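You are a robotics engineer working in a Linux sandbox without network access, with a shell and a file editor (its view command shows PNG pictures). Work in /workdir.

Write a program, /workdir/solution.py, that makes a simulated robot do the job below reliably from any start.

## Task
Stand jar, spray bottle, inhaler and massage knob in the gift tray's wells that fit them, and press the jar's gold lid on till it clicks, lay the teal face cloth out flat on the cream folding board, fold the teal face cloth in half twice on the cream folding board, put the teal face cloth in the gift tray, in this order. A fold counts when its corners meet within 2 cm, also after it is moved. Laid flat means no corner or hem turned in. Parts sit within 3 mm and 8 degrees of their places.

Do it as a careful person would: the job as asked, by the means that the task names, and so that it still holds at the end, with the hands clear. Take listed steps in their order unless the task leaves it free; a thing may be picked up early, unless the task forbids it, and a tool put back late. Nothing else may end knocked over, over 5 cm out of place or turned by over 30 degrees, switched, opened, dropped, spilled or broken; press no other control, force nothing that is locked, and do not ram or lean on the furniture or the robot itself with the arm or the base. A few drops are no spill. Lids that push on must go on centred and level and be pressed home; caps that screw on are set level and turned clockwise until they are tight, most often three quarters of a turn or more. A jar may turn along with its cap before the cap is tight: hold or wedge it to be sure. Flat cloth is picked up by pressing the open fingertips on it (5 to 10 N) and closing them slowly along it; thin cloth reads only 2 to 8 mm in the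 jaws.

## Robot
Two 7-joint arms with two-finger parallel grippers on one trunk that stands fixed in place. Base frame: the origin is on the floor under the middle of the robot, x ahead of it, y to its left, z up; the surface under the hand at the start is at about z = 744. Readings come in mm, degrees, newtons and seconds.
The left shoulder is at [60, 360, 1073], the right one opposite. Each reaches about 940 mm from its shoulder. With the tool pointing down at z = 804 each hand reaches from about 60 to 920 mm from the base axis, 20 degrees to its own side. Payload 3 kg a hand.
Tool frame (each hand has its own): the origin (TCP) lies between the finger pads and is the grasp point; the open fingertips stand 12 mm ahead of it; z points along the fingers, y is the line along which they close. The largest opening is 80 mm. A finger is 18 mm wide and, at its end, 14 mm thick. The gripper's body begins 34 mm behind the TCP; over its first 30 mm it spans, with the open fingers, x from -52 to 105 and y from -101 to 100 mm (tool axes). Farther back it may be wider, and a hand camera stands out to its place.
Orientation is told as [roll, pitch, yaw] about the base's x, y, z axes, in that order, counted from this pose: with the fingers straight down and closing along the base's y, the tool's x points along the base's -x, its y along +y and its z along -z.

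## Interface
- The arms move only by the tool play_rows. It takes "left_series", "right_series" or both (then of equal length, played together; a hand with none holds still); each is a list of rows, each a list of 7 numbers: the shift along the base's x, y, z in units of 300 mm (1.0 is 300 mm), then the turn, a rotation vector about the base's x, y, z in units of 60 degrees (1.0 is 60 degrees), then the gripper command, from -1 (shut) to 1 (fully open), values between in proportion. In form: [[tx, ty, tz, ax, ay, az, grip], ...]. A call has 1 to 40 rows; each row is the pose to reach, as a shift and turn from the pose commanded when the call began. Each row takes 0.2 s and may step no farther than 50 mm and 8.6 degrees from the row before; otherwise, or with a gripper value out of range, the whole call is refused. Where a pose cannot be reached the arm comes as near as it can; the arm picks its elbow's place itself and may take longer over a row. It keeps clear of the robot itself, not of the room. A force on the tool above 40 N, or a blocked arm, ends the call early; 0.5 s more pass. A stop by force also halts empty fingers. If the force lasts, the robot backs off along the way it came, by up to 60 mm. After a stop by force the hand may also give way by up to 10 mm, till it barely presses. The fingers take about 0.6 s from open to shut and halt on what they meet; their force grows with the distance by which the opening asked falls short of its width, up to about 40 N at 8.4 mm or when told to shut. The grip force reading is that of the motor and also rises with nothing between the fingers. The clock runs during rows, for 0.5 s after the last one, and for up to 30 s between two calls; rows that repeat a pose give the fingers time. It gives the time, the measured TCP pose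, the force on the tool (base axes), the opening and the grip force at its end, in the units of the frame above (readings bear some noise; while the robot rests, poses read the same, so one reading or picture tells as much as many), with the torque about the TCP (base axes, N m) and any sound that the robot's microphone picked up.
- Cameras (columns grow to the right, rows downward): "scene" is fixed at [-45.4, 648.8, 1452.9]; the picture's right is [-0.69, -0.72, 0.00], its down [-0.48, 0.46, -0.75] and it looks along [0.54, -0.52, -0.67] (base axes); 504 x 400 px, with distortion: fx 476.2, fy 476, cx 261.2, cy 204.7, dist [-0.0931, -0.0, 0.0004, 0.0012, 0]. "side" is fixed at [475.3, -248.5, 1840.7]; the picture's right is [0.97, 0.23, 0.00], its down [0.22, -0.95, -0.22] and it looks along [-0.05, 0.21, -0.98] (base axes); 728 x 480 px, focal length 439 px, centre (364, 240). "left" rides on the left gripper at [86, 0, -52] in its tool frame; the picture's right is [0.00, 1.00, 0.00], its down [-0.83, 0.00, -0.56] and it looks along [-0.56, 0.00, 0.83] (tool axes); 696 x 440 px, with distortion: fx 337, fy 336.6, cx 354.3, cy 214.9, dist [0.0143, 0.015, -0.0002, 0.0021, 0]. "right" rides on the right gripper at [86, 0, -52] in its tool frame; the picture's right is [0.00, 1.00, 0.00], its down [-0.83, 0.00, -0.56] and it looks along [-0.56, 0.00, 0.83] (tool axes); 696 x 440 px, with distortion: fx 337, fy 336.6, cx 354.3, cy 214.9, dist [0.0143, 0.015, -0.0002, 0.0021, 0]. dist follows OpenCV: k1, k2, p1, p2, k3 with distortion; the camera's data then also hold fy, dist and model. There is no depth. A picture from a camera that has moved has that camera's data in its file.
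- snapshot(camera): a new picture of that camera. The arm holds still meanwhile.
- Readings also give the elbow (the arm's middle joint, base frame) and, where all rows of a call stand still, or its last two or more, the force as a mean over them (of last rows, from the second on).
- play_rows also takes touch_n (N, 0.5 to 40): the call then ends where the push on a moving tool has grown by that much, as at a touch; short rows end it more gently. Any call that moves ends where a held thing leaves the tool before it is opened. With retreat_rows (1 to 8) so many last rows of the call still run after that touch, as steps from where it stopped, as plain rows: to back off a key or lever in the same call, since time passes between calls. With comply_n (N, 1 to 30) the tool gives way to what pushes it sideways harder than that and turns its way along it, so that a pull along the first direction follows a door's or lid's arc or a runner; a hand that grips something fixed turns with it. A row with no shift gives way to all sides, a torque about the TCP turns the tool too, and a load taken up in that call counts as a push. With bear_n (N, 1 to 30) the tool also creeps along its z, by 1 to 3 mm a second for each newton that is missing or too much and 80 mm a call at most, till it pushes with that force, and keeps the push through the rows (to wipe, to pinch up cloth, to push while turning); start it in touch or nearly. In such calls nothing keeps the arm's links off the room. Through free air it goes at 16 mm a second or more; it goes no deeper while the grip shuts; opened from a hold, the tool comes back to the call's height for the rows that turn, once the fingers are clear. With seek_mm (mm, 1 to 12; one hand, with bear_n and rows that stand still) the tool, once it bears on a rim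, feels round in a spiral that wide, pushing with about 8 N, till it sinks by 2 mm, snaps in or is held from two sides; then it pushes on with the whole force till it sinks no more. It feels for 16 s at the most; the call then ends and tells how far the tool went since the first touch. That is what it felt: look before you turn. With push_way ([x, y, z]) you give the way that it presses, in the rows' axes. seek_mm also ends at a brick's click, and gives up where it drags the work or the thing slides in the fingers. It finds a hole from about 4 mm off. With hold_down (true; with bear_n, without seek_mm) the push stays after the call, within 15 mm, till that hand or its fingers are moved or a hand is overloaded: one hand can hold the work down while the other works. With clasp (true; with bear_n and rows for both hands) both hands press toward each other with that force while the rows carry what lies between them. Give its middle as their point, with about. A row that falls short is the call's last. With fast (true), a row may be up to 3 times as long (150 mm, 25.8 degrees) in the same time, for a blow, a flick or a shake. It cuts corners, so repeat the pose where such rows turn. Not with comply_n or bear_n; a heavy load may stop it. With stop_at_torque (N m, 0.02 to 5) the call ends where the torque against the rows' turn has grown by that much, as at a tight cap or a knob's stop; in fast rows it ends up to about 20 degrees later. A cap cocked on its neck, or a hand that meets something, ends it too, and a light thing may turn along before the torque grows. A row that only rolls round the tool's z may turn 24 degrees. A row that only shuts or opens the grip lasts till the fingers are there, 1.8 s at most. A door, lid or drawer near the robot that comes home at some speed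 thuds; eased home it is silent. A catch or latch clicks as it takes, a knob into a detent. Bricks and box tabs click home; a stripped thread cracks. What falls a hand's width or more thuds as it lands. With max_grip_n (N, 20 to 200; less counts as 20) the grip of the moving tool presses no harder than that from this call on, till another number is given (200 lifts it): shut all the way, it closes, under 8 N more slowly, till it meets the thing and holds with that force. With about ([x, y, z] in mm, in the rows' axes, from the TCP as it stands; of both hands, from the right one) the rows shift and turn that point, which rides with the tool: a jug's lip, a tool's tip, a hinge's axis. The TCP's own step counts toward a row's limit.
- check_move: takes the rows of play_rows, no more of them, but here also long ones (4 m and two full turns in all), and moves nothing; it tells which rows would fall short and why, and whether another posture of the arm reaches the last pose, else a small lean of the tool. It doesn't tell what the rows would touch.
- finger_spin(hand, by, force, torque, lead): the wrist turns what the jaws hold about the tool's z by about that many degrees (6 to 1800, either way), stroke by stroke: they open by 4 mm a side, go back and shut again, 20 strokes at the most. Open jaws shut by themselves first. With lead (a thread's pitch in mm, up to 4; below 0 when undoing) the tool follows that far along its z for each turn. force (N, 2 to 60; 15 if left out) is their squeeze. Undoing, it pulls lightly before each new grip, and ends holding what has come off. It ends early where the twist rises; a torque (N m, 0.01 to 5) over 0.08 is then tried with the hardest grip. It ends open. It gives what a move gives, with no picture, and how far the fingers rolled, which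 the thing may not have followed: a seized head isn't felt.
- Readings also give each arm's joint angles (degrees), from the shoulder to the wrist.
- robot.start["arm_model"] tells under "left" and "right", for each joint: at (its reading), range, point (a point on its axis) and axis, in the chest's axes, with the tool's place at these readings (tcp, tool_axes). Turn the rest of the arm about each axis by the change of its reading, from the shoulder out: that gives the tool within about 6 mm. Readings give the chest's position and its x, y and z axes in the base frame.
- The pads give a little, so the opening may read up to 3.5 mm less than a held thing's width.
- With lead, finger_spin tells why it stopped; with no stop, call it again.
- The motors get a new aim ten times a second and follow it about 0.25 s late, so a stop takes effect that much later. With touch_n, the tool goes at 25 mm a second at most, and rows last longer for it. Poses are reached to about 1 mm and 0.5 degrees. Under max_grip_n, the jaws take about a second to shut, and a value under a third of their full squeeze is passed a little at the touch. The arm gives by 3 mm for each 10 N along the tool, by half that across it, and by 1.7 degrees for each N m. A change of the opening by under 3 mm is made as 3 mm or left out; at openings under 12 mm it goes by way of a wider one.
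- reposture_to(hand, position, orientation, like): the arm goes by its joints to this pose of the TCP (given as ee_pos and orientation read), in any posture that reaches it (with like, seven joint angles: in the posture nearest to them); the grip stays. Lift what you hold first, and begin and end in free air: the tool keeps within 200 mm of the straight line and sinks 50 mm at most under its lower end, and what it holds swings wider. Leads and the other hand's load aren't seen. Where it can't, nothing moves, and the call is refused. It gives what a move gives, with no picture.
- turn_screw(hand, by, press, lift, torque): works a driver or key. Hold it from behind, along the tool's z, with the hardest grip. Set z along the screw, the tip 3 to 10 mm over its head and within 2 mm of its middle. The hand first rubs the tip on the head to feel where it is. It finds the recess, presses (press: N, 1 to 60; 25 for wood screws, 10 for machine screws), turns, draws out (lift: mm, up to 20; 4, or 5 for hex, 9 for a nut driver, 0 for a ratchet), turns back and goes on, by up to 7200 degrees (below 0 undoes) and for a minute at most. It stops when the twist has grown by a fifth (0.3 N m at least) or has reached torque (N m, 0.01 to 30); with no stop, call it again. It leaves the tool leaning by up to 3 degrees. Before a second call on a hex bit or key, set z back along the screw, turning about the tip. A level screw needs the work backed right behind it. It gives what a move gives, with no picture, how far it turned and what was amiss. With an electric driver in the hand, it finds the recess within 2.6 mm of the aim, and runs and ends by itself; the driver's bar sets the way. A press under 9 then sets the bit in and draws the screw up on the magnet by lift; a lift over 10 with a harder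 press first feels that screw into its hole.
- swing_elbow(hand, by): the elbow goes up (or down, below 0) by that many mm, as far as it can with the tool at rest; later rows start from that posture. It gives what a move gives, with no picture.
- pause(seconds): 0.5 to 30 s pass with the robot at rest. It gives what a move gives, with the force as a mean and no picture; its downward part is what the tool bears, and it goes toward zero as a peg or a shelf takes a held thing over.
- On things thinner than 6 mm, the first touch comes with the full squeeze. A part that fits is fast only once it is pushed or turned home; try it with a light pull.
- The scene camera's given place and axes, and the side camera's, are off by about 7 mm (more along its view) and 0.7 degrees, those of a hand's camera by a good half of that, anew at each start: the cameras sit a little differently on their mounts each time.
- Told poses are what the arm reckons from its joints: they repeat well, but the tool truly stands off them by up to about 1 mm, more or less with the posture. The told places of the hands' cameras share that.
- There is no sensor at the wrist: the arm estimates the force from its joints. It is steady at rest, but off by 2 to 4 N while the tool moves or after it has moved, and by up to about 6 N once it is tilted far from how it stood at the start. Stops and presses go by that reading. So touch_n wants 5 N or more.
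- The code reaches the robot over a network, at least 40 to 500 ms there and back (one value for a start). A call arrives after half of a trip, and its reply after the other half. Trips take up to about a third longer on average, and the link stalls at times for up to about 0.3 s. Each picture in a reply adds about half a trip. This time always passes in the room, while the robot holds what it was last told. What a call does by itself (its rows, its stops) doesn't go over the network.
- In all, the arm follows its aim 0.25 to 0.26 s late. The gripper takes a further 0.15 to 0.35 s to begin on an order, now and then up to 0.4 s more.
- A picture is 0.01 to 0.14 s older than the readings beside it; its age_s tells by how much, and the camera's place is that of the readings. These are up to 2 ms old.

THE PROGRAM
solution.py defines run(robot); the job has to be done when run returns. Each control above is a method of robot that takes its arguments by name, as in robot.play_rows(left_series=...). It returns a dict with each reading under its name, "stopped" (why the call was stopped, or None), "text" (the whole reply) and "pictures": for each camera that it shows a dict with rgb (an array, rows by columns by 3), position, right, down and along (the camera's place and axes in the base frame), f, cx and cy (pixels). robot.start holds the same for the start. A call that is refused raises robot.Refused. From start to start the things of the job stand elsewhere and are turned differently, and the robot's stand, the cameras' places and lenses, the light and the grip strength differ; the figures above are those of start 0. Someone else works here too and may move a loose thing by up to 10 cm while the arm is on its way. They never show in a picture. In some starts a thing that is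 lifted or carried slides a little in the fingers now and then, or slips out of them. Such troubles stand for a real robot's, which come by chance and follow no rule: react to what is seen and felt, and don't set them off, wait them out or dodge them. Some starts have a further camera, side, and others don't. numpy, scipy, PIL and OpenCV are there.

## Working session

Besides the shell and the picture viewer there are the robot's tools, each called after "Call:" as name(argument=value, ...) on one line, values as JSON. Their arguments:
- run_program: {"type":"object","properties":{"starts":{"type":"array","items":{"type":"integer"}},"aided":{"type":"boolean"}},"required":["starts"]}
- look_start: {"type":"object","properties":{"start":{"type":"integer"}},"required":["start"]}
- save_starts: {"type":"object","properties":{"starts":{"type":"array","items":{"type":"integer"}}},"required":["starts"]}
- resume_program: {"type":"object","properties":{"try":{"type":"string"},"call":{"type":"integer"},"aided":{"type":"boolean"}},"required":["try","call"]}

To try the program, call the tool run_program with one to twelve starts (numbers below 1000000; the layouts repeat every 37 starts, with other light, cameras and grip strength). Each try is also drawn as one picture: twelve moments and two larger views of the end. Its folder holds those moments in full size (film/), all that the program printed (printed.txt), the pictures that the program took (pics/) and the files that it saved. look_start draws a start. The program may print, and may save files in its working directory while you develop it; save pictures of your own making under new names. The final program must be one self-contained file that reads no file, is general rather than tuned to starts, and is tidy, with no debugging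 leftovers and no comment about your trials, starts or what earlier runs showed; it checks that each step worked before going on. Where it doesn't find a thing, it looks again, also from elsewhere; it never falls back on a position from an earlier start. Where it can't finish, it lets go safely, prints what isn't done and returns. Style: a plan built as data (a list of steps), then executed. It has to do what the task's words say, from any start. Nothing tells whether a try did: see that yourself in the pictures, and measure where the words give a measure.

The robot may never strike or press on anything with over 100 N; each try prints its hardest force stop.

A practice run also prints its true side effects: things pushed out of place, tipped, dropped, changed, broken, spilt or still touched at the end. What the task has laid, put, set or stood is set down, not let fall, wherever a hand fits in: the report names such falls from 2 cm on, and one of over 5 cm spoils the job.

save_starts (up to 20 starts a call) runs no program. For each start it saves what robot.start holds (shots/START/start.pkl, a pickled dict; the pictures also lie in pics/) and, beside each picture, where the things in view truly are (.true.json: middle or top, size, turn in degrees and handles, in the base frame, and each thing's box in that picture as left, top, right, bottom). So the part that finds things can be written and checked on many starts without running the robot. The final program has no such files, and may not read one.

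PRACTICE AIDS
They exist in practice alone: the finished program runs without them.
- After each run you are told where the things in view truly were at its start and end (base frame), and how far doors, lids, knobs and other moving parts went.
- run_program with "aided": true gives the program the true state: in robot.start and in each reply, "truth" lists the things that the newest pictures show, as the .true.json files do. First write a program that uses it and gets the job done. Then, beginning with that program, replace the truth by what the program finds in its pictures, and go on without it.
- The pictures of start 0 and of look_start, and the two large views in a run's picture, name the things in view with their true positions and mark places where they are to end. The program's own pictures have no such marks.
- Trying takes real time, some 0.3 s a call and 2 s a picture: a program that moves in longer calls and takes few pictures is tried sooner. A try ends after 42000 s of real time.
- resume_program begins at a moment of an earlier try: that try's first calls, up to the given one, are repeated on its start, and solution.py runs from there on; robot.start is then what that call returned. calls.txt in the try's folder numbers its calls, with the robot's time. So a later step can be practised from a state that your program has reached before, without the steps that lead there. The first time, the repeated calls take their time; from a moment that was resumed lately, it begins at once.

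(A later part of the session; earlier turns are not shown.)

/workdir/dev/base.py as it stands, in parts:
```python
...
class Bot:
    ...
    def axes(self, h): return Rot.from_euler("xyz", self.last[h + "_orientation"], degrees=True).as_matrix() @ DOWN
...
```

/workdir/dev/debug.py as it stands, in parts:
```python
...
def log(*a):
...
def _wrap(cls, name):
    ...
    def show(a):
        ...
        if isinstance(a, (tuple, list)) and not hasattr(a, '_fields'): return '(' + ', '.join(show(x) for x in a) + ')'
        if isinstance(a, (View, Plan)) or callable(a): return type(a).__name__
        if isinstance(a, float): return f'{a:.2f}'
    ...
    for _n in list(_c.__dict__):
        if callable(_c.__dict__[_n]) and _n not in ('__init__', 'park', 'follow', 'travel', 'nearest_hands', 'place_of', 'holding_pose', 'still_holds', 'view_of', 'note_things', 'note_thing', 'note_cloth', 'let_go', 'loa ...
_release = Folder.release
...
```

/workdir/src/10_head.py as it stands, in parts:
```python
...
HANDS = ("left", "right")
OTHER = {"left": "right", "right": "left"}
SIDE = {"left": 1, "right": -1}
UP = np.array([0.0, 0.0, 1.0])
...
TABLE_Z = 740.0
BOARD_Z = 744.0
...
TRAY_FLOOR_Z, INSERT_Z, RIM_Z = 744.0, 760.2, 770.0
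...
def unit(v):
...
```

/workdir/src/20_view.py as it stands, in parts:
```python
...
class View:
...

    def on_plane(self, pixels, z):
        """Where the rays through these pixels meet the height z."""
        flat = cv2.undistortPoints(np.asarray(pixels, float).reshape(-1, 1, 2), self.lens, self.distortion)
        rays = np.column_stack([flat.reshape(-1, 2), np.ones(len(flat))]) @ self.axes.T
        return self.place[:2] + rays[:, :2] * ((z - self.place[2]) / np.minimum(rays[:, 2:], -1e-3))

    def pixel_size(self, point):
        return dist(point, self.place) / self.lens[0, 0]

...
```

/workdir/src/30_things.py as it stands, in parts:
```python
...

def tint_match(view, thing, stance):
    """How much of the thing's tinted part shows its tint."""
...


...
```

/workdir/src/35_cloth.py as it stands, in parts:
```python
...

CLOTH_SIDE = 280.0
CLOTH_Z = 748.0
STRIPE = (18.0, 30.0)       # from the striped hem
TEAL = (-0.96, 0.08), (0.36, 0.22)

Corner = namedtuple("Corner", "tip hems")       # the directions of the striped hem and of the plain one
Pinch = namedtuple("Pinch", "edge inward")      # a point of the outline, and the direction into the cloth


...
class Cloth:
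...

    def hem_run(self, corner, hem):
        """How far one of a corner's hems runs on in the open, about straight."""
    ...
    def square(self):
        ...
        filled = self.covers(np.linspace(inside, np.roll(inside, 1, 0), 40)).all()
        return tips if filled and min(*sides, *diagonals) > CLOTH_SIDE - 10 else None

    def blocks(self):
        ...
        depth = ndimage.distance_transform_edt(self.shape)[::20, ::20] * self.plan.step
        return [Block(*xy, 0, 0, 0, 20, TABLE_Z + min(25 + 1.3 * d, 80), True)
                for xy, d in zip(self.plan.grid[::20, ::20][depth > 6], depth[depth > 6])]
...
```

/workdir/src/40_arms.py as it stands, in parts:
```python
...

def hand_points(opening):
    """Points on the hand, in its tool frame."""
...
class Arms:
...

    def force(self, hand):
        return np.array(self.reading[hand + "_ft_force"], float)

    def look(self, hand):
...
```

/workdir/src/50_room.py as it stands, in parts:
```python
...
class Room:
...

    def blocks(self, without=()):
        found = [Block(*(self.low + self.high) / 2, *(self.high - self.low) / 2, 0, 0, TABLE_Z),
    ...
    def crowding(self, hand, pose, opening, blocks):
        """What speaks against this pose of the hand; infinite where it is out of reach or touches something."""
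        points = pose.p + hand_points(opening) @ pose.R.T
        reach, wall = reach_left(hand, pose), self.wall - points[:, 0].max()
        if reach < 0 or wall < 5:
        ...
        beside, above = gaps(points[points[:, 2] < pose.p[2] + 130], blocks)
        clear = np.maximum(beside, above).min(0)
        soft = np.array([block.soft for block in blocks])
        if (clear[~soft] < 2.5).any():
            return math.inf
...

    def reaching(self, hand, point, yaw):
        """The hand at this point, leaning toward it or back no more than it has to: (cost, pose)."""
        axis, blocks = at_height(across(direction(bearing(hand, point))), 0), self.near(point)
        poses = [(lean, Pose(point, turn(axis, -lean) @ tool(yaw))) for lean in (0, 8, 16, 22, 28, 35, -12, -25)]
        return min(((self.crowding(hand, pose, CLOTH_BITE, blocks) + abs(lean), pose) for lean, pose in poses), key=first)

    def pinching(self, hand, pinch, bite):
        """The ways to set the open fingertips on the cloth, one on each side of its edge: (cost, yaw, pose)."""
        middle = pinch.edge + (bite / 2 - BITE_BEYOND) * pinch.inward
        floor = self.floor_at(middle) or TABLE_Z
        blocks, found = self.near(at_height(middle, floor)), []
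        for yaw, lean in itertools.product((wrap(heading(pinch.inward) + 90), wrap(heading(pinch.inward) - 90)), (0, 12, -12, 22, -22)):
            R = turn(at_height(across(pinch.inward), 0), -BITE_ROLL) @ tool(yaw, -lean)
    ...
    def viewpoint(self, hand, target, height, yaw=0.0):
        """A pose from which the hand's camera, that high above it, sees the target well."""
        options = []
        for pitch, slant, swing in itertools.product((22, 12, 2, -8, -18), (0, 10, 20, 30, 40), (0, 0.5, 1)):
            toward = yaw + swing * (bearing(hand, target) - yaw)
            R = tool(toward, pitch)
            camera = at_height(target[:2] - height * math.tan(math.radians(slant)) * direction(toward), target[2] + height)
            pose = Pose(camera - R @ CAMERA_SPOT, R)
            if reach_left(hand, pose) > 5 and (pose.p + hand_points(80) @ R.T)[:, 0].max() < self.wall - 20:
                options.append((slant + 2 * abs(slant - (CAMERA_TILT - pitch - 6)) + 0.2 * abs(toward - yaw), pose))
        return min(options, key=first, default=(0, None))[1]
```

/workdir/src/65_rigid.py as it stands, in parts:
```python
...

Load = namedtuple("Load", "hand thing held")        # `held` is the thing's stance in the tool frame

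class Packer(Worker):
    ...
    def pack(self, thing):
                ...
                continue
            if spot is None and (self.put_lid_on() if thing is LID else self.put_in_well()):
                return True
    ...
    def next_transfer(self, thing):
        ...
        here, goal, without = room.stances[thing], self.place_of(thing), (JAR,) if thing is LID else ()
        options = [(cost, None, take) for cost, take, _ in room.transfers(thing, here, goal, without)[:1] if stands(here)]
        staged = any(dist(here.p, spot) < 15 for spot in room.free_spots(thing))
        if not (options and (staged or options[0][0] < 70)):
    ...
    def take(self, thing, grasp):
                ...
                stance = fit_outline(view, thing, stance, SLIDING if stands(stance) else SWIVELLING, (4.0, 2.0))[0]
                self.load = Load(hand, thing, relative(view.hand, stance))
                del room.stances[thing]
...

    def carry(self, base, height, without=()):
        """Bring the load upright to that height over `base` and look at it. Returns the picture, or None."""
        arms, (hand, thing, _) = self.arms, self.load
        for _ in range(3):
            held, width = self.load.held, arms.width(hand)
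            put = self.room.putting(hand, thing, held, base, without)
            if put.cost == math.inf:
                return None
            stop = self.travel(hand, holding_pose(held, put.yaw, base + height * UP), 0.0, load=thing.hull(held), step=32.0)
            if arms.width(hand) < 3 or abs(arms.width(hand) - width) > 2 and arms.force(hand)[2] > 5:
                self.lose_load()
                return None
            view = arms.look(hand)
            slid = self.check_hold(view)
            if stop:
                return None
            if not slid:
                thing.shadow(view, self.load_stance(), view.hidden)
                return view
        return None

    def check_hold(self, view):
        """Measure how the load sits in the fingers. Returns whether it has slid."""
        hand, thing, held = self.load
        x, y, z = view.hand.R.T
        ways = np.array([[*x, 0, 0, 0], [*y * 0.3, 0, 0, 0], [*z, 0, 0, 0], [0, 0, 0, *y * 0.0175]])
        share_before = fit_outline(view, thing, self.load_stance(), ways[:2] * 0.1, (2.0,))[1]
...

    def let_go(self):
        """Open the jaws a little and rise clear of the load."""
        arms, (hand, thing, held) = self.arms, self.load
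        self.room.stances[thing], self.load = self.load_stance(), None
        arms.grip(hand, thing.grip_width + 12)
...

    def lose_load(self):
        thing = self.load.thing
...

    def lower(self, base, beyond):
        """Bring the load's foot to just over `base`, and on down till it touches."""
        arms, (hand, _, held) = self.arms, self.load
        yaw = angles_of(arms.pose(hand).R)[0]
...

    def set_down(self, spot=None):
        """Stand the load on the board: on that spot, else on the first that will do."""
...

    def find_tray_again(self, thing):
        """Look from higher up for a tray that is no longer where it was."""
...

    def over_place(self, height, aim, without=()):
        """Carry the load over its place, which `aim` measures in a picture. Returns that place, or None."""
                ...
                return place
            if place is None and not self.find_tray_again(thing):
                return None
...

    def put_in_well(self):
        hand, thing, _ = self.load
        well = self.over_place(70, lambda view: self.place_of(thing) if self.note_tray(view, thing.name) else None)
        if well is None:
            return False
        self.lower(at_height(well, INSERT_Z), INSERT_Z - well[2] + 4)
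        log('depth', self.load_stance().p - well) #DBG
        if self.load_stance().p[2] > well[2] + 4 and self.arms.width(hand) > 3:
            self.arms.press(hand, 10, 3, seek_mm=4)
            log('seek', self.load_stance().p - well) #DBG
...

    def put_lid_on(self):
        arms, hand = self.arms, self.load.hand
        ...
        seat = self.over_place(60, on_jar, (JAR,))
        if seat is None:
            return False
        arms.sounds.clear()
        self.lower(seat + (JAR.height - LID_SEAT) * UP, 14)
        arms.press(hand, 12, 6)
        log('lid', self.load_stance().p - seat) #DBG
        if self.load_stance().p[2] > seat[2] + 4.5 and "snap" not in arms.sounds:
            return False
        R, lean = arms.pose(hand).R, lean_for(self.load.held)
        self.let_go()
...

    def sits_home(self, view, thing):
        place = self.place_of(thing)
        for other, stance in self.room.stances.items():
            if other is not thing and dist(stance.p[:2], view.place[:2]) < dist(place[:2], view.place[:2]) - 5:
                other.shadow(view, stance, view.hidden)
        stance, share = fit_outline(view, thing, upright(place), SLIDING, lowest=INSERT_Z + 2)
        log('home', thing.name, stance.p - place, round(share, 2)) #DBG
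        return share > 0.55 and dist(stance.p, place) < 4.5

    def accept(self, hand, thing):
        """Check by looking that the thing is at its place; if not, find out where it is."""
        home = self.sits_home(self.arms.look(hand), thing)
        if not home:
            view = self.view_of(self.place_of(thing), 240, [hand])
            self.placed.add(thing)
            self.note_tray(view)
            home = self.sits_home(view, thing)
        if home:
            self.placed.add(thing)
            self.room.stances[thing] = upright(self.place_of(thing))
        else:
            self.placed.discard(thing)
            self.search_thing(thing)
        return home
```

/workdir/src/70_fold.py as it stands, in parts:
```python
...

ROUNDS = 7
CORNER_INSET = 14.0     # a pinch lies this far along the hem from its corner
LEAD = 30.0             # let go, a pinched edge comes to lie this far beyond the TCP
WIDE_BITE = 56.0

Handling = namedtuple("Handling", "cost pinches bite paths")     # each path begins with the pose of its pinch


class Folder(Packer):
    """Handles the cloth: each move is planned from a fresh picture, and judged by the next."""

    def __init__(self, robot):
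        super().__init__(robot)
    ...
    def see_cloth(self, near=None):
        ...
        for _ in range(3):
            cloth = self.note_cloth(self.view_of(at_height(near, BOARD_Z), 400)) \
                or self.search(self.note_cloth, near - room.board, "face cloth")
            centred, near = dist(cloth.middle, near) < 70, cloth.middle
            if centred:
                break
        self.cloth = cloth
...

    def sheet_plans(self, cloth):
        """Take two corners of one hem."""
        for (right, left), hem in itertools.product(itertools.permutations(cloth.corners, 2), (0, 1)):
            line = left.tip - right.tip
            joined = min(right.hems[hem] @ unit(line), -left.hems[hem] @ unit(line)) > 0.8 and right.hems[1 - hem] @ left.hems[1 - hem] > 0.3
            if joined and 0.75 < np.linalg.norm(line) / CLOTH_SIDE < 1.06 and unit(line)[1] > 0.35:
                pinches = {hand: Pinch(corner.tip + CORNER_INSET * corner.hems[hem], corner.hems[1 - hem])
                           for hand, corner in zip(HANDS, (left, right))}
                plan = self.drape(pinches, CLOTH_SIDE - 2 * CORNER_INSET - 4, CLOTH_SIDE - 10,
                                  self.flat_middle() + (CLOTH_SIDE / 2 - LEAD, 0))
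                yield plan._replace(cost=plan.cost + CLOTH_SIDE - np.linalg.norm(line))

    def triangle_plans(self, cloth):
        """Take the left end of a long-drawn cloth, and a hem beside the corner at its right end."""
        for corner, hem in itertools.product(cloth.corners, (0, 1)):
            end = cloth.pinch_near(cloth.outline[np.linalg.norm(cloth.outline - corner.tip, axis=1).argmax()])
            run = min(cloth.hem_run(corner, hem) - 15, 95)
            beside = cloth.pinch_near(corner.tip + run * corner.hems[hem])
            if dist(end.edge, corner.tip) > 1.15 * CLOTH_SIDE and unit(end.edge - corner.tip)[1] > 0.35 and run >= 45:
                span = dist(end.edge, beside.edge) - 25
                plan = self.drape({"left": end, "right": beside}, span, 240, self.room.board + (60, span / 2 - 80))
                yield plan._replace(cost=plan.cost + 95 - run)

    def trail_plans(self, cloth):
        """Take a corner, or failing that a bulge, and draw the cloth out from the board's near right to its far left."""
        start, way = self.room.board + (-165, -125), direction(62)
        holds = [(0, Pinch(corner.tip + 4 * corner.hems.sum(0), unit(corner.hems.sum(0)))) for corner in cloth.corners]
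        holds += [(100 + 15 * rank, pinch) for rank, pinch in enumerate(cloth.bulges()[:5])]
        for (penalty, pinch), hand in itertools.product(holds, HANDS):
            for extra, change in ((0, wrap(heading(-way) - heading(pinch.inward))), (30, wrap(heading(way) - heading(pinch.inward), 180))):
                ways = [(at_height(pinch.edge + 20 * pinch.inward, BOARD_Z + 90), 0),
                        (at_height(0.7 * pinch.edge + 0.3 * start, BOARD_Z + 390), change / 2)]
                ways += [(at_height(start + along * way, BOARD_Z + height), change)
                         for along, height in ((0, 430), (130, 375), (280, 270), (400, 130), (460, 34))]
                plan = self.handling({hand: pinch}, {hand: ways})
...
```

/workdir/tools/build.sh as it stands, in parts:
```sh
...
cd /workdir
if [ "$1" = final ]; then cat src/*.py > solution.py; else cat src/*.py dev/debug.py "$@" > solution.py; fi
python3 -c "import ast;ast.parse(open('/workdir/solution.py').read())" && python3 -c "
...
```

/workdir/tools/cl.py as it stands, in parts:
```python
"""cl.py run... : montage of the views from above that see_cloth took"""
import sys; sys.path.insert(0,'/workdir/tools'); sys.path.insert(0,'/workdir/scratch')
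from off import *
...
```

```bash
cd /workdir; cp -r src scratch/src_013; python3 - <<'E'
import re
def sub(f,a,b,n=1):
    s=open(f).read(); assert s.count(a)>=1,(f,a[:60]); open(f,'w').write(s.replace(a,b) if n==0 else s.replace(a,b,n))
def cut(f,start,end,new):
    s=open(f).read(); i=s.index(start); j=s.index(end,i) if end else len(s); open(f,'w').write(s[:i]+new+s[j:])
# ---- views
sub('src/20_view.py','''    def on_plane(self, pixels, z):
        """Where the rays through these pixels meet the height z."""
        flat = cv2.undistortPoints(np.asarray(pixels, float).reshape(-1, 1, 2), self.lens, self.distortion)
        rays = np.column_stack([flat.reshape(-1, 2), np.ones(len(flat))]) @ self.axes.T
''','''    def rays(self, pixels):
        flat = cv2.undistortPoints(np.asarray(pixels, float).reshape(-1, 1, 2), self.lens, self.distortion)
        return np.column_stack([flat.reshape(-1, 2), np.ones(len(flat))]) @ self.axes.T

    def on_plane(self, pixels, z):
        """Where the rays through these pixels meet the height z."""
        rays = self.rays(pixels)
''')
sub('src/20_view.py','''    def pixel_size(self, point):''','''    def slopes(self):
        """Per pixel the gradients of the colour, scaled to about 1 at a clear edge."""
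        colour = self.colour * np.float32([1.5, 1.5, 1])
        gradients = np.dstack([ndimage.gaussian_filter(colour, (1.2, 1.2, 0), order=order) for order in ((0, 1, 0), (1, 0, 0))])
        return gradients / np.sqrt((gradients ** 2).sum(-1, keepdims=True) + 0.02 ** 2)

    def pixel_size(self, point):''')
sub('src/30_things.py','''def tint_match(view, thing, stance):''','''class Pattern:
    """The edges that a picture shows on and round a thing, kept in the thing's own frame."""

    def __init__(self, view, thing, stance):
        slopes = view.slopes()
        own = cv2.dilate(thing.shadow(view, stance, np.zeros_like(view.hidden)), disc(3))
        cells = np.argwhere((own > 0) & (view.hidden == 0) & (np.linalg.norm(slopes, axis=-1) > 0.5))
        cells = cells[::max(len(cells) // 1500, 1)]
        surface, normals = thing.surface @ stance.R.T + stance.p, thing.normals @ stance.R.T
        surface = surface[((view.place - surface) * normals).sum(-1) > 0]
        nearest = surface[cKDTree(view.project(surface)).query(cells[:, ::-1], k=4)[1]]
        depths = ((nearest - view.place) @ view.axes[:, 2]).min(1)
        self.points = (view.place + view.rays(cells[:, ::-1]) * depths[:, None] - stance.p) @ stance.R
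        self.slopes = slopes[tuple(cells.T)]

    def drop(self, view, stance):
        """How far the thing lies below this stance, along its own axis."""
        drops = np.arange(-3, 22, 0.5)
        slopes, seen = view.sample(self.points @ stance.R.T + stance.p - drops[:, None, None] * stance.R[:, 2], view.slopes())
        return drops[((slopes * self.slopes).sum(-1) ** 2 * seen).sum(1).argmax()]


def tint_match(view, thing, stance):''')
# ---- arms
sub('src/40_arms.py','''    def force(self, hand):
        return np.array(self.reading[hand + "_ft_force"], float)
''','''    def dropped(self, hand):
        return self.width(hand) < 2 or "left the tool" in (self.reading.get("stopped") or "")
''')
# ---- room
sub('src/50_room.py','''    def blocks(self, without=()):''','''    def stands_level(self, thing, stance):
        return stands(stance) and len({self.floor_at(stance.p[:2] + offset) for offset in thing.profile[1, 0] * ring(8)}) == 1

    def blocks(self, without=()):''')
cut('src/50_room.py','''        options = []
        for pitch, slant, swing''',None,'''        options = []
        for pitch, aside, swing in itertools.product((22, 12, 2, -8, -18), (0, 8, 16), (0, 0.5, 1)):
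            toward, slant = yaw + swing * (bearing(hand, target) - yaw), CAMERA_TILT - pitch - 7 + aside
            R = tool(toward, pitch)
            camera = at_height(target[:2] - height * math.tan(math.radians(slant)) * direction(toward), target[2] + height)
            pose = Pose(camera - R @ CAMERA_SPOT, R)
            if reach_left(hand, pose) > 5 and (pose.p + hand_points(80) @ R.T)[:, 0].max() < self.wall - 20:
                options.append((slant + 2 * aside + 0.2 * abs(toward - yaw), pose))
        return min(options, key=first, default=(0, None))[1]
''')
sub('src/50_room.py','''axis, blocks = at_height(across(direction(bearing(hand, point))), 0), self.near(point)
''','''axis = at_height(across(direction(bearing(hand, point))), 0)
        blocks = [block for block in self.near(point) if not block.soft] or self.blocks()[:1]
''')
# ---- rigid
f='src/65_rigid.py'
sub(f,'Load = namedtuple("Load", "hand thing held")        # `held` is the thing\'s stance in the tool frame','Load = namedtuple("Load", "hand thing held pattern")        # `held` is the thing\'s stance in the tool frame')
sub(f,'''            if spot is None and (self.put_lid_on()''','''            straight = self.arms.width(grasp.hand) < moved.grip_width + 1.5
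            if spot is None and straight and (self.put_lid_on()''')
sub(f,"without)[:1] if stands(here)]","without)[:1]\n                   if room.stands_level(thing, here)]")
sub(f,"self.load = Load(hand, thing, relative(view.hand, stance))","self.load = Load(hand, thing, relative(view.hand, stance), Pattern(view, thing, stance))")
cut(f,'    def carry(self','    def let_go','''    def carry(self, base, height, without=()):
        """Bring the load upright to that height over `base` and look at it. Returns the picture, or None."""
        hand, thing, held, _ = self.load
        put = self.room.putting(hand, thing, held, base, without)
        if put.cost == math.inf:
            return None
        stop = self.travel(hand, holding_pose(held, put.yaw, base + height * UP), 0.0, load=thing.hull(held), step=32.0)
        view = self.look_at_load()
        return None if stop else view

    def look_at_load(self):
        """A picture, by which a load that has slid is measured anew; None if it is lost."""
        hand, thing, held, pattern = self.load
        if self.arms.dropped(hand):
            self.let_go()
            self.search_thing(thing)
            return None
        view = self.arms.look(hand)
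        drop = pattern.drop(view, self.load_stance())
        log('inhand', thing.name, drop) #DBG
        if abs(drop) > 1.5:
            self.load = self.load._replace(held=shifted(held, -drop * held.R[:, 2]))
        thing.shadow(view, self.load_stance(), view.hidden)
        return view

''')
sub(f,"arms, (hand, thing, held) = self.arms, self.load\n        self.room.stances[thing], self.load","arms, hand, thing = self.arms, self.load.hand, self.load.thing\n        self.room.stances[thing], self.load")
cut(f,'    def lose_load','    def lower','')
sub(f,"arms, (hand, _, held) = self.arms, self.load","arms, hand, held = self.arms, self.load.hand, self.load.held")
sub(f,'''    def set_down(self, spot=None):''','''    def feel_in(self, mouth, depth):
        """Lower the load over or into a mouth, trying places round it while it meets the rim. Returns whether it went."""
        arms, hand = self.arms, self.load.hand
        for offset in at_height([(0, 0), *2.5 * ring(6)[[0, 3, 1, 4, 2, 5]]], 0):
            self.lower(mouth + offset, depth + 4)
            log('depth', self.load_stance().p - mouth + depth * UP) #DBG
            if arms.dropped(hand):
                return True
            if self.load_stance().p[2] > mouth[2] - 3.5:
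                self.look_at_load()
            if self.load_stance().p[2] < mouth[2] - 3.5:
                return True
            arms.go(hand, shifted(arms.pose(hand), 7 * UP))
        arms.go(hand, shifted(arms.pose(hand), 30 * UP))
        return False

    def set_down(self, spot=None):''')
cut(f,'    def find_tray_again','    def over_place','''    def find_tray_again(self):
        """Look from higher up for a tray that is no longer where it was."""
        hand, thing, held, _ = self.load
        self.follow(hand, self.room.viewpoint(hand, at_height(self.room.tray.middle, RIM_Z), 330) or PARK[hand], 0.0,
                    load=thing.hull(held), step=32.0)
        view = self.look_at_load()
        return view is not None and self.note_tray(view)

''')
sub(f,"self.find_tray_again(thing)","self.find_tray_again()")
cut(f,'    def put_in_well','    def put_lid_on','''    def put_in_well(self):
        hand, thing = self.load.hand, self.load.thing
        well = self.over_place(70, lambda view: self.place_of(thing) if self.note_tray(view, thing.name) else None)
        if well is None or not self.feel_in(at_height(well, INSERT_Z), INSERT_Z - well[2]):
            return False
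        self.let_go()
        return self.accept(hand, thing)

''')
cut(f,'''        if seat is None:''','''        R, lean = arms.pose''','''        arms.sounds.clear()
        if seat is None or not self.feel_in(seat + (JAR.height - LID_SEAT) * UP, JAR.height - LID_SEAT + 2):
            return False
        if not arms.dropped(hand):
            arms.press(hand, 12, 6)
        log('lid', self.load_stance().p - seat) #DBG
''')
cut(f,'    def sits_home',None,'''    def sits_home(self, view, thing):
        place, fingers = self.place_of(thing), view.hidden.copy()
        for other, stance in self.room.stances.items():
            if other is not thing and 5 < dist(place[:2], view.place[:2]) - dist(stance.p[:2], view.place[:2]):
                other.shadow(view, stance, view.hidden)
        stance, share = fit_outline(view, thing, upright(place), SLIDING, lowest=INSERT_Z + 2)
        tinted = tint_match(view, thing, stance) if place[2] + thing.tinted[1] > RIM_Z else 1.0
        view.hidden = fingers
        log('home', thing.name, stance.p - place, round(share, 2), round(tinted, 2)) #DBG
        return share > 0.55 and tinted > 0.4 and dist(stance.p, place) < 4.5

    def accept(self, hand, thing):
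        """Check in two pictures, aslant and from above, that the thing is at its place; if not, find out where it is."""
        votes = [self.sits_home(self.arms.look(hand), thing)]
        self.placed.add(thing)
        self.room.stances[thing] = upright(self.place_of(thing))
        for height, yaw in ((250, 0), (220, -SIDE[hand] * 60)):
            view = self.view_of(self.place_of(thing), height, [hand], yaw)
            votes.append(self.sits_home(view, thing) or self.note_tray(view) and self.sits_home(view, thing))
            if sum(votes) == 2:
                return True
        self.placed.discard(thing)
        self.search_thing(thing)
        return False
''')
# ---- cloth
f='src/35_cloth.py'
sub(f,'CLOTH_SIDE = 280.0','CLOTH_SIDE = 296.0')
sub(f,'''        return [Block(*xy, 0, 0, 0, 20, TABLE_Z + min(25 + 1.3 * d, 80), True)''','''        highest = 80 if self.area < 0.4 * CLOTH_SIDE ** 2 else 40
        return [Block(*xy, 0, 0, 0, 20, TABLE_Z + min(25 + 1.3 * d, highest), True)''')
sub(f,'CLOTH_SIDE - 10 else','CLOTH_SIDE - 16 else')
f='src/70_fold.py'
sub(f,'ROUNDS = 7','ROUNDS = 12')
sub(f,'''at_height(near, BOARD_Z), 400))''','''at_height(near, BOARD_Z), 450))''')
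sub(f,'''            centred, near = dist(cloth.middle, near) < 70, cloth.middle
            if centred:
''','''            aside, near = dist(cloth.middle, near), cloth.middle
            if aside < (90 if cloth.whole else 10):
''')
cut(f,'    def sheet_plans','    def trail_plans','''    def sheet_plans(self, cloth):
        """Take a corner, and the one at the other end of its hem."""
        for corner, hem in itertools.product(cloth.corners, (0, 1)):
            along, inward = corner.hems[hem], corner.hems[1 - hem]
            ends = [(50 * (other_hem != hem) + 50 * (other.hems[1 - other_hem] @ inward < 0.3), other.tip, other.pinch(other_hem))
                    for other in cloth.corners for other_hem in (0, 1) if -other.hems[other_hem] @ unit(other.tip - corner.tip) > 0.8]
            ends += [(120, bulge.edge, bulge) for bulge in cloth.bulges()[:3] if unit(bulge.edge - corner.tip) @ along > 0.96]
            for doubt, tip, pinch in ends:
                length, line = dist(tip, corner.tip), unit(tip - corner.tip)
                if line @ along > 0.8 and 0.72 < length / CLOTH_SIDE < 1.04 and abs(line[1]) > 0.35:
                    pinches = dict(zip(HANDS, sorted((corner.pinch(hem), pinch), key=lambda p: -p.edge[1])))
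                    plan = self.drape(pinches, CLOTH_SIDE - 2 * CORNER_INSET - 10, CLOTH_SIDE - 20,
                                      self.flat_middle() + (CLOTH_SIDE / 2 - LEAD, 0))
                    crowded = 2 * max(55 - cloth.hem_run(corner, 1 - hem), 0)
                    yield plan._replace(cost=plan.cost + doubt + crowded + CLOTH_SIDE - length)

    def triangle_plans(self, cloth):
        """Take one end of a long-drawn cloth, and its edge beside the other end."""
        left, right = sorted(cloth.ends(), key=lambda pinch: -pinch.edge[1])
        if dist(left.edge, right.edge) < 1.12 * CLOTH_SIDE or unit(left.edge - right.edge)[1] < 0.35:
            return
        for hand, end, other in (("right", right, left), ("left", left, right)):
            places = [(200, end.edge + 80 * spin(angle) @ unit(other.edge - end.edge)) for angle in (-40, 40)]
            for corner, hem in itertools.product(cloth.corners, (0, 1)):
                run = min(cloth.hem_run(corner, hem) - 15, 100)
                if dist(corner.tip, end.edge) < 45 and run >= 45:
                    places.append((2 * (100 - run), corner.tip + run * corner.hems[hem]))
            for doubt, place in places:
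                beside = cloth.pinch_near(place)
                span = max(dist(other.edge, beside.edge) - 25, CLOTH_SIDE)
                plan = self.drape({hand: beside, OTHER[hand]: other}, span, 250, self.room.board + (60, span / 2 - 90))
                yield plan._replace(cost=plan.cost + doubt + 50 * (hand == "left"))

''')
sub('src/35_cloth.py','''Corner = namedtuple("Corner", "tip hems")       # the directions of the striped hem and of the plain one
Pinch = namedtuple("Pinch", "edge inward")      # a point of the outline, and the direction into the cloth
''','''CORNER_INSET = 14.0         # a pinch lies this far along the hem from its corner

Pinch = namedtuple("Pinch", "edge inward")      # a point of the outline, and the direction into the cloth


class Corner(namedtuple("Corner", "tip hems")):
    """A free corner, with the directions of its striped hem and of its plain one."""

    def pinch(self, hem):
        return Pinch(self.tip + CORNER_INSET * self.hems[hem], self.hems[1 - hem])
''')
sub('src/35_cloth.py','''(0.36, 0.22)

CORNER''','''(0.36, 0.22)
CORNER''')
sub(f,'CORNER_INSET = 14.0     # a pinch lies this far along the hem from its corner\n','')
sub('src/35_cloth.py','''    def hem_run(self''','''    def ends(self):
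        """Pinches at the two points of the outline that lie farthest apart."""
        points = self.outline[::3]
        lengths = np.linalg.norm(points[:, None] - points, axis=-1)
        return [self.pinch_near(points[k]) for k in np.unravel_index(lengths.argmax(), lengths.shape)]

    def hem_run(self''')
sub('dev/debug.py',"'check_hold',","'look_at_load',")
sub('dev/debug.py',"        if isinstance(a, (View, Plan))","        if isinstance(a, dict): return str(list(a))\n        if isinstance(a, (View, Plan))")
E
cat scratch/t22.py
```

```text
import sys; sys.path.insert(0,'tools')
from off import *
class R: start={}
def desc(p):
    if p.paths is None or p.cost==math.inf: return 'NONE'
    return f'{p.cost:4.0f} '+' '.join(h[0]+f'{angles_of(q[0].R)[0]:.0f}/{math.degrees(math.acos(-q[0].R[2,2])):.0f}>{math.degrees(math.acos(min(1,-q[-1].R[2,2]))):.0f}' for h,q in p.paths.items())
for n in range(int(sys.argv[1]),37,int(sys.argv[2])):
    w=Folder(R); r=w.room=room_of(n); t0=time.time()
    r.stances={t:upright(w.place_of(t)) for t in THINGS}
    M=w.flat_middle(); h=CLOTH_SIDE/2
    tips=M+np.array([[-h,-h],[h,-h],[h,h],[-h,h]])
    pin={'left':Pinch(tips[3]-(0,14),np.array([1.,0])),'right':Pinch(tips[0]+(0,14),np.array([1.,0]))}
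    lay=w.drape(pin,248,270,M+(h-LEAD,0))
    f1=w.first_fold(tips)
    box=M+np.array([[-4,-h],[h,-h],[h,h],[-4,h]])
    f2=min(w.second_folds(box),key=first); (e,d),=f2.pinches.values()
    st=w.stowing(Pinch(e+h*d,d))
    s=r.board+(-165,-125); way=direction(62); A=s+470*way; C=A-390*way
    tri=[w.drape({'left':Pinch(A,-way),'right':Pinch(C+80*direction(62+k*45),direction(62-k*45))},315,240,r.board+(60,77)) for k in (1,-1)]
    print(n,r.board,'lay',desc(lay),'| f1',desc(f1),'| f2',d[1].round(),desc(f2),'| st',desc(st),'| tri',*map(desc,tri),f'{time.time()-t0:.0f}s')
```

```bash
cd /workdir; sed -i 's/pin,248,270/pin,258,276/' scratch/t22.py; nproc; for a in 0 1 2 3 4 5; do python3 scratch/t22.py $a 6 > scratch/f$a.txt 2>&1 & done; wait; cat scratch/f[0-5].txt | sort -n | cut -c1-220
```

```text
2
0 [522.  25.] lay    0 l-90/4>0 r90/4>0 | f1    0 l-90/4>0 r90/4>0 | f2 1.0    3 l0/4>0 | st    3 r0/4>0 | tri    0 l-28/4>0 r107/4>0    0 l-28/4>0 r17/4>0 5s
1 [722.  25.] lay   58 l-90/4>0 r90/4>8 | f1   28 l-90/4>8 r90/4>8 | f2 -1.0   73 l0/4>22 | st   51 r1/13>0 | tri   15 l-28/4>0 r107/4>8    8 l-28/4>0 r17/4>8 4s
2 [522.  25.] lay    0 l-90/4>0 r90/4>0 | f1    0 l-90/4>0 r90/4>0 | f2 1.0    2 l0/4>0 | st    2 r0/4>0 | tri    0 l-28/4>0 r107/4>0    0 l-28/4>0 r17/4>0 4s
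3 [672.  75.] lay    4 l-90/4>0 r90/4>0 | f1    1 l-90/4>0 r90/4>0 | f2 -1.0   32 l0/4>0 | st   32 r1/13>0 | tri    0 l-28/4>0 r107/4>0    0 l-28/4>0 r17/4>0 5s
4 [622. 175.] lay    0 l-90/4>0 r90/4>0 | f1    0 l-90/4>0 r90/4>0 | f2 -1.0    1 l0/4>0 | st    1 l0/4>0 | tri    0 l-28/4>0 r107/4>0    0 l-28/4>0 r17/4>0 4s
5 [722.  25.] lay   51 l-90/4>0 r90/4>8 | f1   28 l-90/4>8 r90/4>8 | f2 -1.0   75 l0/4>22 | st   53 r1/13>0 | tri   15 l-28/4>0 r107/4>8    8 l-28/4>0 r17/4>8 5s
6 [622.  25.] lay    0 l-90/4>0 r90/4>0 | f1    0 l-90/4>0 r90/4>0 | f2 -1.0    1 l0/4>0 | st    1 r0/4>0 | tri    0 l-28/4>0 r107/4>0    0 l-28/4>0 r17/4>0 5s
7 [622. 125.] lay    0 l-90/4>0 r90/4>0 | f1    0 l-90/4>0 r90/4>0 | f2 -1.0   27 l0/4>0 | st   27 r0/4>0 | tri    0 l-28/4>0 r107/4>0    0 l-28/4>0 r17/4>0 5s
8 [622. 125.] lay    0 l-90/4>0 r90/4>0 | f1    0 l-90/4>0 r90/4>0 | f2 -1.0    6 l0/4>0 | st    6 r0/4>0 | tri    0 l-28/4>0 r107/4>0    0 l-28/4>0 r17/4>0 5s
9 [572.  75.] lay    0 l-90/4>0 r90/4>0 | f1    0 l-90/4>0 r90/4>0 | f2 -1.0    1 l0/4>0 | st    1 r0/4>0 | tri    0 l-28/4>0 r107/4>0    0 l-28/4>0 r17/4>0 5s
10 [622.  25.] lay    0 l-90/4>0 r90/4>0 | f1    0 l-90/4>0 r90/4>0 | f2 1.0    1 l0/4>0 | st    1 r0/4>0 | tri    0 l-28/4>0 r107/4>0    0 l-28/4>0 r17/4>0 4s
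11 [722.  25.] lay   51 l-90/4>0 r90/4>8 | f1   28 l-90/4>8 r90/4>8 | f2 -1.0   75 l0/4>22 | st   52 r1/13>0 | tri   15 l-28/4>0 r107/4>8    8 l-28/4>0 r17/4>8 5s
12 [672. 175.] lay   57 l-90/4>0 r90/4>8 | f1   25 l-90/4>0 r90/4>16 | f2 -1.0   39 l0/4>0 | st   39 l0/4>0 | tri   55 l-28/4>0 r107/4>8   16 l-28/4>0 r17/4>16 4s
13 [522. 175.] lay   12 l-90/4>0 r90/4>0 | f1    0 l-90/4>0 r90/4>0 | f2 1.0    2 l0/4>0 | st    2 l0/4>0 | tri   12 l-28/4>0 r107/4>0   12 l-28/4>0 r17/4>0 4s
14 [572. 325.] lay  141 l-90/4>0 r90/4>8 | f1   37 l-90/4>0 r90/4>8 | f2 -1.0    2 l0/4>0 | st    2 l0/4>0 | tri  133 l-28/4>0 r108/13>16   56 l-28/4>0 r16/13>22 3s
15 [572. 125.] lay    0 l-90/4>0 r90/4>0 | f1    0 l-90/4>0 r90/4>0 | f2 -1.0   55 l0/4>0 | st   55 r0/4>25 | tri    0 l-28/4>0 r107/4>0    0 l-28/4>0 r17/4>0 5s
16 [522. 325.] lay   12 l-90/4>0 r90/4>0 | f1    0 l-90/4>0 r90/4>0 | f2 1.0    2 l0/4>0 | st    1 l0/4>0 | tri   18 l-28/4>0 r107/4>8   11 l-28/4>0 r17/4>8 4s
17 [622. 275.] lay   67 l-90/4>0 r90/4>16 | f1   23 l-90/4>0 r90/4>16 | f2 1.0    3 l0/4>0 | st    2 l0/4>0 | tri  122 l-28/4>0 r107/4>16   51 l-28/4>0 r16/13>22 3s
18 [572. 175.] lay    0 l-90/4>0 r90/4>0 | f1    0 l-90/4>0 r90/4>0 | f2 -1.0    2 l0/4>0 | st    1 l0/4>0 | tri    0 l-28/4>0 r107/4>0    0 l-28/4>0 r17/4>0 5s
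19 [522. 125.] lay    3 l-90/4>0 r90/4>0 | f1    0 l-90/4>0 r90/4>0 | f2 -1.0    2 l0/4>0 | st    1 l0/4>0 | tri   12 l-28/4>0 r107/4>0   12 l-28/4>0 r17/4>0 5s
20 [622.  25.] lay    0 l-90/4>0 r90/4>0 | f1    0 l-90/4>0 r90/4>0 | f2 1.0    2 l0/4>0 | st    1 r0/4>0 | tri    0 l-28/4>0 r107/4>0    0 l-28/4>0 r17/4>0 4s
21 [522. 225.] lay   12 l90/4>0 r90/4>0 | f1    0 l90/4>0 r90/4>0 | f2 1.0    3 l0/4>0 | st    2 l0/4>0 | tri    0 l-28/4>0 r107/4>0    0 l-28/4>0 r17/4>0 4s
22 [672.  75.] lay    4 l-90/4>0 r90/4>0 | f1    1 l-90/4>0 r90/4>0 | f2 -1.0   30 l0/4>0 | st   30 r1/13>0 | tri    0 l-28/4>0 r107/4>0    0 l-28/4>0 r17/4>0 4s
23 [522. 125.] lay    3 l-90/4>0 r90/4>0 | f1    0 l-90/4>0 r90/4>0 | f2 1.0    2 l0/4>0 | st    2 l0/4>0 | tri   12 l-28/4>0 r107/4>0   12 l-28/4>0 r17/4>0 5s
24 [622. 225.] lay   68 l-90/4>0 r90/4>0 | f1   15 l-90/4>0 r90/4>8 | f2 -1.0    1 l0/4>0 | st    1 l0/4>0 | tri   19 l-28/4>0 r107/4>8   11 l-28/4>0 r17/4>8 4s
25 [522.  25.] lay    0 l-90/4>0 r90/4>0 | f1    0 l-90/4>0 r90/4>0 | f2 1.0   20 l0/4>0 | st   20 r0/4>0 | tri    0 l-28/4>0 r107/4>0    0 l-28/4>0 r17/4>0 4s
26 [672. 275.] lay NONE | f1 NONE | f2 -1.0    1 l0/4>0 | st    1 l0/4>0 | tri NONE NONE 3s
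27 [572. 325.] lay  112 l-90/4>0 r90/4>8 | f1   30 l-90/4>0 r90/4>8 | f2 -1.0    3 l0/4>0 | st    3 l0/4>0 | tri  133 l-28/4>0 r108/13>16   56 l-28/4>0 r16/13>22 3s
28 [622.  25.] lay    0 l-90/4>0 r90/4>0 | f1    0 l-90/4>0 r90/4>0 | f2 -1.0    2 l0/4>0 | st    2 r0/4>0 | tri    0 l-28/4>0 r107/4>0    0 l-28/4>0 r17/4>0 5s
29 [572.  75.] lay    0 l-90/4>0 r90/4>0 | f1    0 l-90/4>0 r90/4>0 | f2 -1.0   27 l0/4>0 | st   27 r0/4>0 | tri    0 l-28/4>0 r107/4>0    0 l-28/4>0 r17/4>0 4s
30 [622.  25.] lay    0 l-90/4>0 r90/4>0 | f1    0 l-90/4>0 r90/4>0 | f2 1.0    2 l0/4>0 | st    2 r0/4>0 | tri    0 l-28/4>0 r107/4>0    0 l-28/4>0 r17/4>0 4s
31 [622.  25.] lay    0 l-90/4>0 r90/4>0 | f1    0 l-90/4>0 r90/4>0 | f2 1.0    1 l0/4>0 | st    1 r0/4>0 | tri    0 l-28/4>0 r107/4>0    0 l-28/4>0 r17/4>0 4s
32 [622.  25.] lay    0 l-90/4>0 r90/4>0 | f1    0 l-90/4>0 r90/4>0 | f2 -1.0    4 l0/4>0 | st    4 r0/4>0 | tri    0 l-28/4>0 r107/4>0    0 l-28/4>0 r17/4>0 4s
33 [622. 225.] lay   23 l-90/4>0 r90/4>8 | f1    8 l-90/4>0 r90/4>8 | f2 -1.0    4 l0/4>0 | st    4 l0/4>0 | tri   19 l-28/4>0 r107/4>8   11 l-28/4>0 r17/4>8 4s
34 [622.  25.] lay    0 l-90/4>0 r90/4>0 | f1    0 l-90/4>0 r90/4>0 | f2 1.0    3 l0/4>0 | st    3 r0/4>0 | tri    0 l-28/4>0 r107/4>0    0 l-28/4>0 r17/4>0 4s
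35 [572.  75.] lay    0 l-90/4>0 r90/4>0 | f1    0 l-90/4>0 r90/4>0 | f2 1.0    1 l0/4>0 | st    1 r0/4>0 | tri    0 l-28/4>0 r107/4>0    0 l-28/4>0 r17/4>0 4s
36 [522.  25.] lay    0 l-90/4>0 r90/4>0 | f1    0 l-90/4>0 r90/4>0 | f2 1.0    3 l0/4>0 | st    3 r0/4>0 | tri    0 l-28/4>0 r107/4>0    0 l-28/4>0 r17/4>0 1s
```

```bash
cd /workdir; cat > scratch/t33.py <<'E'
import sys; sys.path.insert(0,'tools')
from off import *
class R: start={}
w=Folder(R); r=w.room=room_of(26); r.stances={t:upright(w.place_of(t)) for t in THINGS}; print(r.tray, r.board)
M=w.flat_middle(); P=at_height(M+(118,-129),770); print(P)
for yaw in (90,70,50,30,-90,-70,-50):
    axis = at_height(across(direction(bearing('right', P))), 0)
    print(yaw,[(lean,round(reach_left('right',Pose(P,turn(axis,-lean)@tool(yaw)))),round(r.crowding('right',Pose(P,turn(axis,-lean)@tool(yaw)),40,r.blocks()),0)) for lean in (16,22,25,28,35)])
E
python3 scratch/t33.py
```

```text
Tray(middle=array([666., -44.]), yaw=-89.0) [672. 275.]
[768. 124. 770.]
90 [(16, -17, inf), (22, -3, inf), (25, 3, inf), (28, 8, inf), (35, 18, inf)]
70 [(16, -17, inf), (22, -3, inf), (25, 3, inf), (28, 8, inf), (35, 18, inf)]
50 [(16, -17, inf), (22, -3, inf), (25, 3, inf), (28, 8, inf), (35, 18, inf)]
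30 [(16, -17, inf), (22, -3, inf), (25, 3, inf), (28, 8, inf), (35, 18, inf)]
-90 [(16, -17, inf), (22, -7, inf), (25, -7, inf), (28, -6, inf), (35, -4, inf)]
-70 [(16, -17, inf), (22, -3, inf), (25, 3, inf), (28, 8, inf), (35, 13, inf)]
-50 [(16, -17, inf), (22, -3, inf), (25, 3, inf), (28, 8, inf), (35, 18, inf)]
```

```bash
cd /workdir; cat > tools/ed.py <<'E'
def sub(f,a,b):
    f='/workdir/'+f; s=open(f).read(); assert s.count(a)>=1,(f,a[:60]); open(f,'w').write(s.replace(a,b,1))
def cut(f,start,end,new):
    f='/workdir/'+f; s=open(f).read(); i=s.index(start); j=s.index(end,i) if end else len(s); open(f,'w').write(s[:i]+new+s[j:])
E
python3 - <<'E'
import sys; sys.path.insert(0,'/workdir/tools')
from ed import *
cut('src/50_room.py','    def reaching','    def pinching','''    def reaching(self, hand, point, yaw):
        """The hand at this point, leaning, swung round and raised no more than it has to be: (cost, pose)."""
        axis = at_height(across(direction(bearing(hand, point))), 0)
        blocks = [block for block in self.blocks() if not block.soft]
        for rise, swing in itertools.product((0, 14), (0, 20, -20)):
            poses = [(lean, Pose(point + rise * UP, turn(axis, -lean) @ tool(yaw + swing))) for lean in (0, 8, 16, 22, 27, 35, -12, -25)]
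            cost, pose = min(((self.crowding(hand, pose, CLOTH_BITE, blocks) + abs(lean), pose) for lean, pose in poses), key=first)
            if cost < math.inf:
                break
        return cost + abs(swing) + 2 * rise, pose

''')
cut('src/50_room.py','''        points = pose.p + hand_points(opening) @ pose.R.T
        reach, wall''','''        clear = np.maximum''','''        reach = reach_left(hand, pose)
        if reach < 0:
            return math.inf
        points = pose.p + hand_points(opening) @ pose.R.T
        wall = self.wall - points[:, 0].max()
        beside, above = gaps(points[points[:, 2] < pose.p[2] + 130], blocks)
''')
sub('src/50_room.py','if (clear[~soft] < 2.5).any():','if wall < 5 or (clear[~soft] < 2.5).any():')
sub('src/40_arms.py','def hand_points(opening):','@functools.lru_cache(maxsize=32)\ndef hand_points(opening):')
E
python3 scratch/t22.py 26 100; python3 scratch/t22.py 14 13
cat > scratch/t34.py <<'E'
import sys; sys.path.insert(0,'tools')
from off import *
from cl import see_calls
class R: start={}
def show(a): return f'H({a.cost:.0f},' + ' '.join(f'{h[0]}{p.edge.round()}{heading(p.inward):.0f}' for h, p in a.pinches.items())+')'
for d in sys.argv[1:]:
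    d='runs/'+d
    for n in see_calls(d):
        v,r=load(d,n); w=Folder(R); w.room=Room(r['board']); w.room.tray=Tray(*r['tray']); w.room.stances={t:upright(w.place_of(t)) for t in THINGS}
        t0=time.time(); c=w.note_cloth(v)
        out=[min(p,key=first,default=None) for p in (w.sheet_plans(c),w.triangle_plans(c))]
        print(d[-8:],n,*[show(p) if p else '-' for p in out],f'{time.time()-t0:.0f}s')
E
python3 scratch/t34.py 013_start0 013_start1 013_start8 > scratch/f0.txt & python3 scratch/t34.py 013_start17 013_start34 > scratch/f1.txt; wait; cat scratch/f0.txt scratch/f1.txt
```

```text
26 [672. 275.] lay  141 l-90/4>0 r90/4>27 | f1  374 l-90/4>0 r90/4>22 | f2 -1.0    1 l0/4>0 | st    1 l0/4>0 | tri  142 l-28/4>0 r109/22>35  159 l-28/4>0 r15/22>35 1s
14 [572. 325.] lay  141 l-90/4>0 r90/4>8 | f1   37 l-90/4>0 r90/4>8 | f2 -1.0    2 l0/4>0 | st    2 l0/4>0 | tri  133 l-28/4>0 r108/13>16   56 l-28/4>0 r16/13>22 1s
27 [572. 325.] lay  112 l-90/4>0 r90/4>8 | f1   30 l-90/4>0 r90/4>8 | f2 -1.0    3 l0/4>0 | st    3 l0/4>0 | tri  133 l-28/4>0 r108/13>16   56 l-28/4>0 r16/13>22 1s
3_start0 93 H(344,l[435. 493.]-177 r[396. 251.]90) - 2s
3_start0 107 H(339,l[451. 244.]12 r[446. -11.]80) H(238,l[494. 281.]-55 r[446. -11.]80) 3s
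3_start0 123 H(355,l[509. 310.]-20 r[437.  54.]50) - 2s
3_start0 139 H(192,l[614. 298.]170 r[522.  73.]162) - 2s
3_start0 159 H(192,l[590. 216.]-58 r[419.  23.]-26) H(153,r[536. -58.]60 l[603. 223.]-100) 4s
3_start0 179 H(302,l[497. 197.]-31 r[403. -48.]-0) - 2s
3_start0 199 H(89,l[577. 249.]-46 r[415.  40.]-37) H(166,r[513. -54.]55 l[585. 251.]-85) 4s
3_start1 177 H(inf,l[553. 502.]-65 r[649. 314.]-166) - 1s
3_start1 189 H(inf,l[551. 502.]-60 r[660. 305.]-167) - 1s
3_start1 203 H(229,l[804. 122.]130 r[592. -32.]99) H(227,r[573.  39.]-20 l[791. 321.]-130) 4s
3_start1 223 H(445,l[844. 177.]-175 r[846. -98.]125) H(276,r[788. -99.]95 l[565. 192.]-45) 3s
3_start1 245 H(337,l[784. 300.]-120 r[611.  76.]-34) H(373,r[732. -56.]40 l[782. 300.]-120) 5s
3_start1 261 - - 2s
3_start1 277 - - 2s
3_start8 137 - - 2s
3_start8 151 - H(158,r[494. 179.]-25 l[677. 422.]-125) 5s
3_start8 171 H(270,l[512. 133.]50 r[640. -35.]40) H(143,r[587.  32.]35 l[686. 366.]-95) 4s
3_start8 193 H(238,l[680. 383.]-44 r[543. 192.]-44) H(293,r[710.  17.]150 l[687. 387.]-80) 4s
3_start8 215 - H(336,l[701. 349.]170 r[675.   1.]70) 4s
3_start8 229 H(291,l[517. 306.]21 r[498.  92.]-7) H(163,r[516. 175.]-15 l[683. 424.]-110) 5s
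3_start8 251 H(170,l[667. 343.]-37 r[570.  94.]-8) H(199,l[620. 269.]-45 r[643. -49.]65) 5s
_start17 293 H(inf,l[603. 693.]130 r[441. 582.]-45) - 3s
_start17 309 H(inf,l[576. 512.]13 r[679. 319.]120) - 2s
_start17 323 H(340,l[671. 367.]101 r[528. 240.]144) H(268,l[594. 539.]-70 r[514. 231.]95) 4s
_start17 333 H(340,l[671. 367.]102 r[528. 239.]144) H(269,l[594. 539.]-70 r[514. 231.]95) 3s
_start17 356 H(279,l[674. 548.]-38 r[513. 343.]-43) H(329,l[621. 481.]-35 r[675. 150.]85) 5s
_start17 376 H(inf,l[745. 385.]177 r[748. 123.]179) H(282,l[744. 298.]175 r[462. 104.]45) 5s
_start17 394 H(446,l[735. 396.]-180 r[741. 111.]140) H(278,r[642. 111.]90 l[472. 404.]-45) 4s
_start34 165 - - 2s
_start34 179 H(413,l[568. 530.]-110 r[433. 353.]-36) - 3s
_start34 193 H(171,l[681. 183.]134 r[485. -13.]118) H(158,r[560.  27.]115 l[661. 331.]-90) 4s
_start34 213 H(290,l[493. 139.]-20 r[ 618. -117.]38) H(169,r[707. -66.]140 l[706. 267.]-125) 4s
_start34 233 H(168,l[493.  94.]39 r[ 658. -116.]41) H(171,r[602. -50.]35 l[685. 285.]-110) 6s
_start34 253 H(288,l[754. 190.]-140 r[745. -86.]179) H(191,r[644. -98.]90 l[466. 206.]-45) 4s
_start34 276 H(159,l[718. 248.]154 r[524.  64.]-30) H(171,r[612. -48.]35 l[692. 276.]-80) 7s
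```

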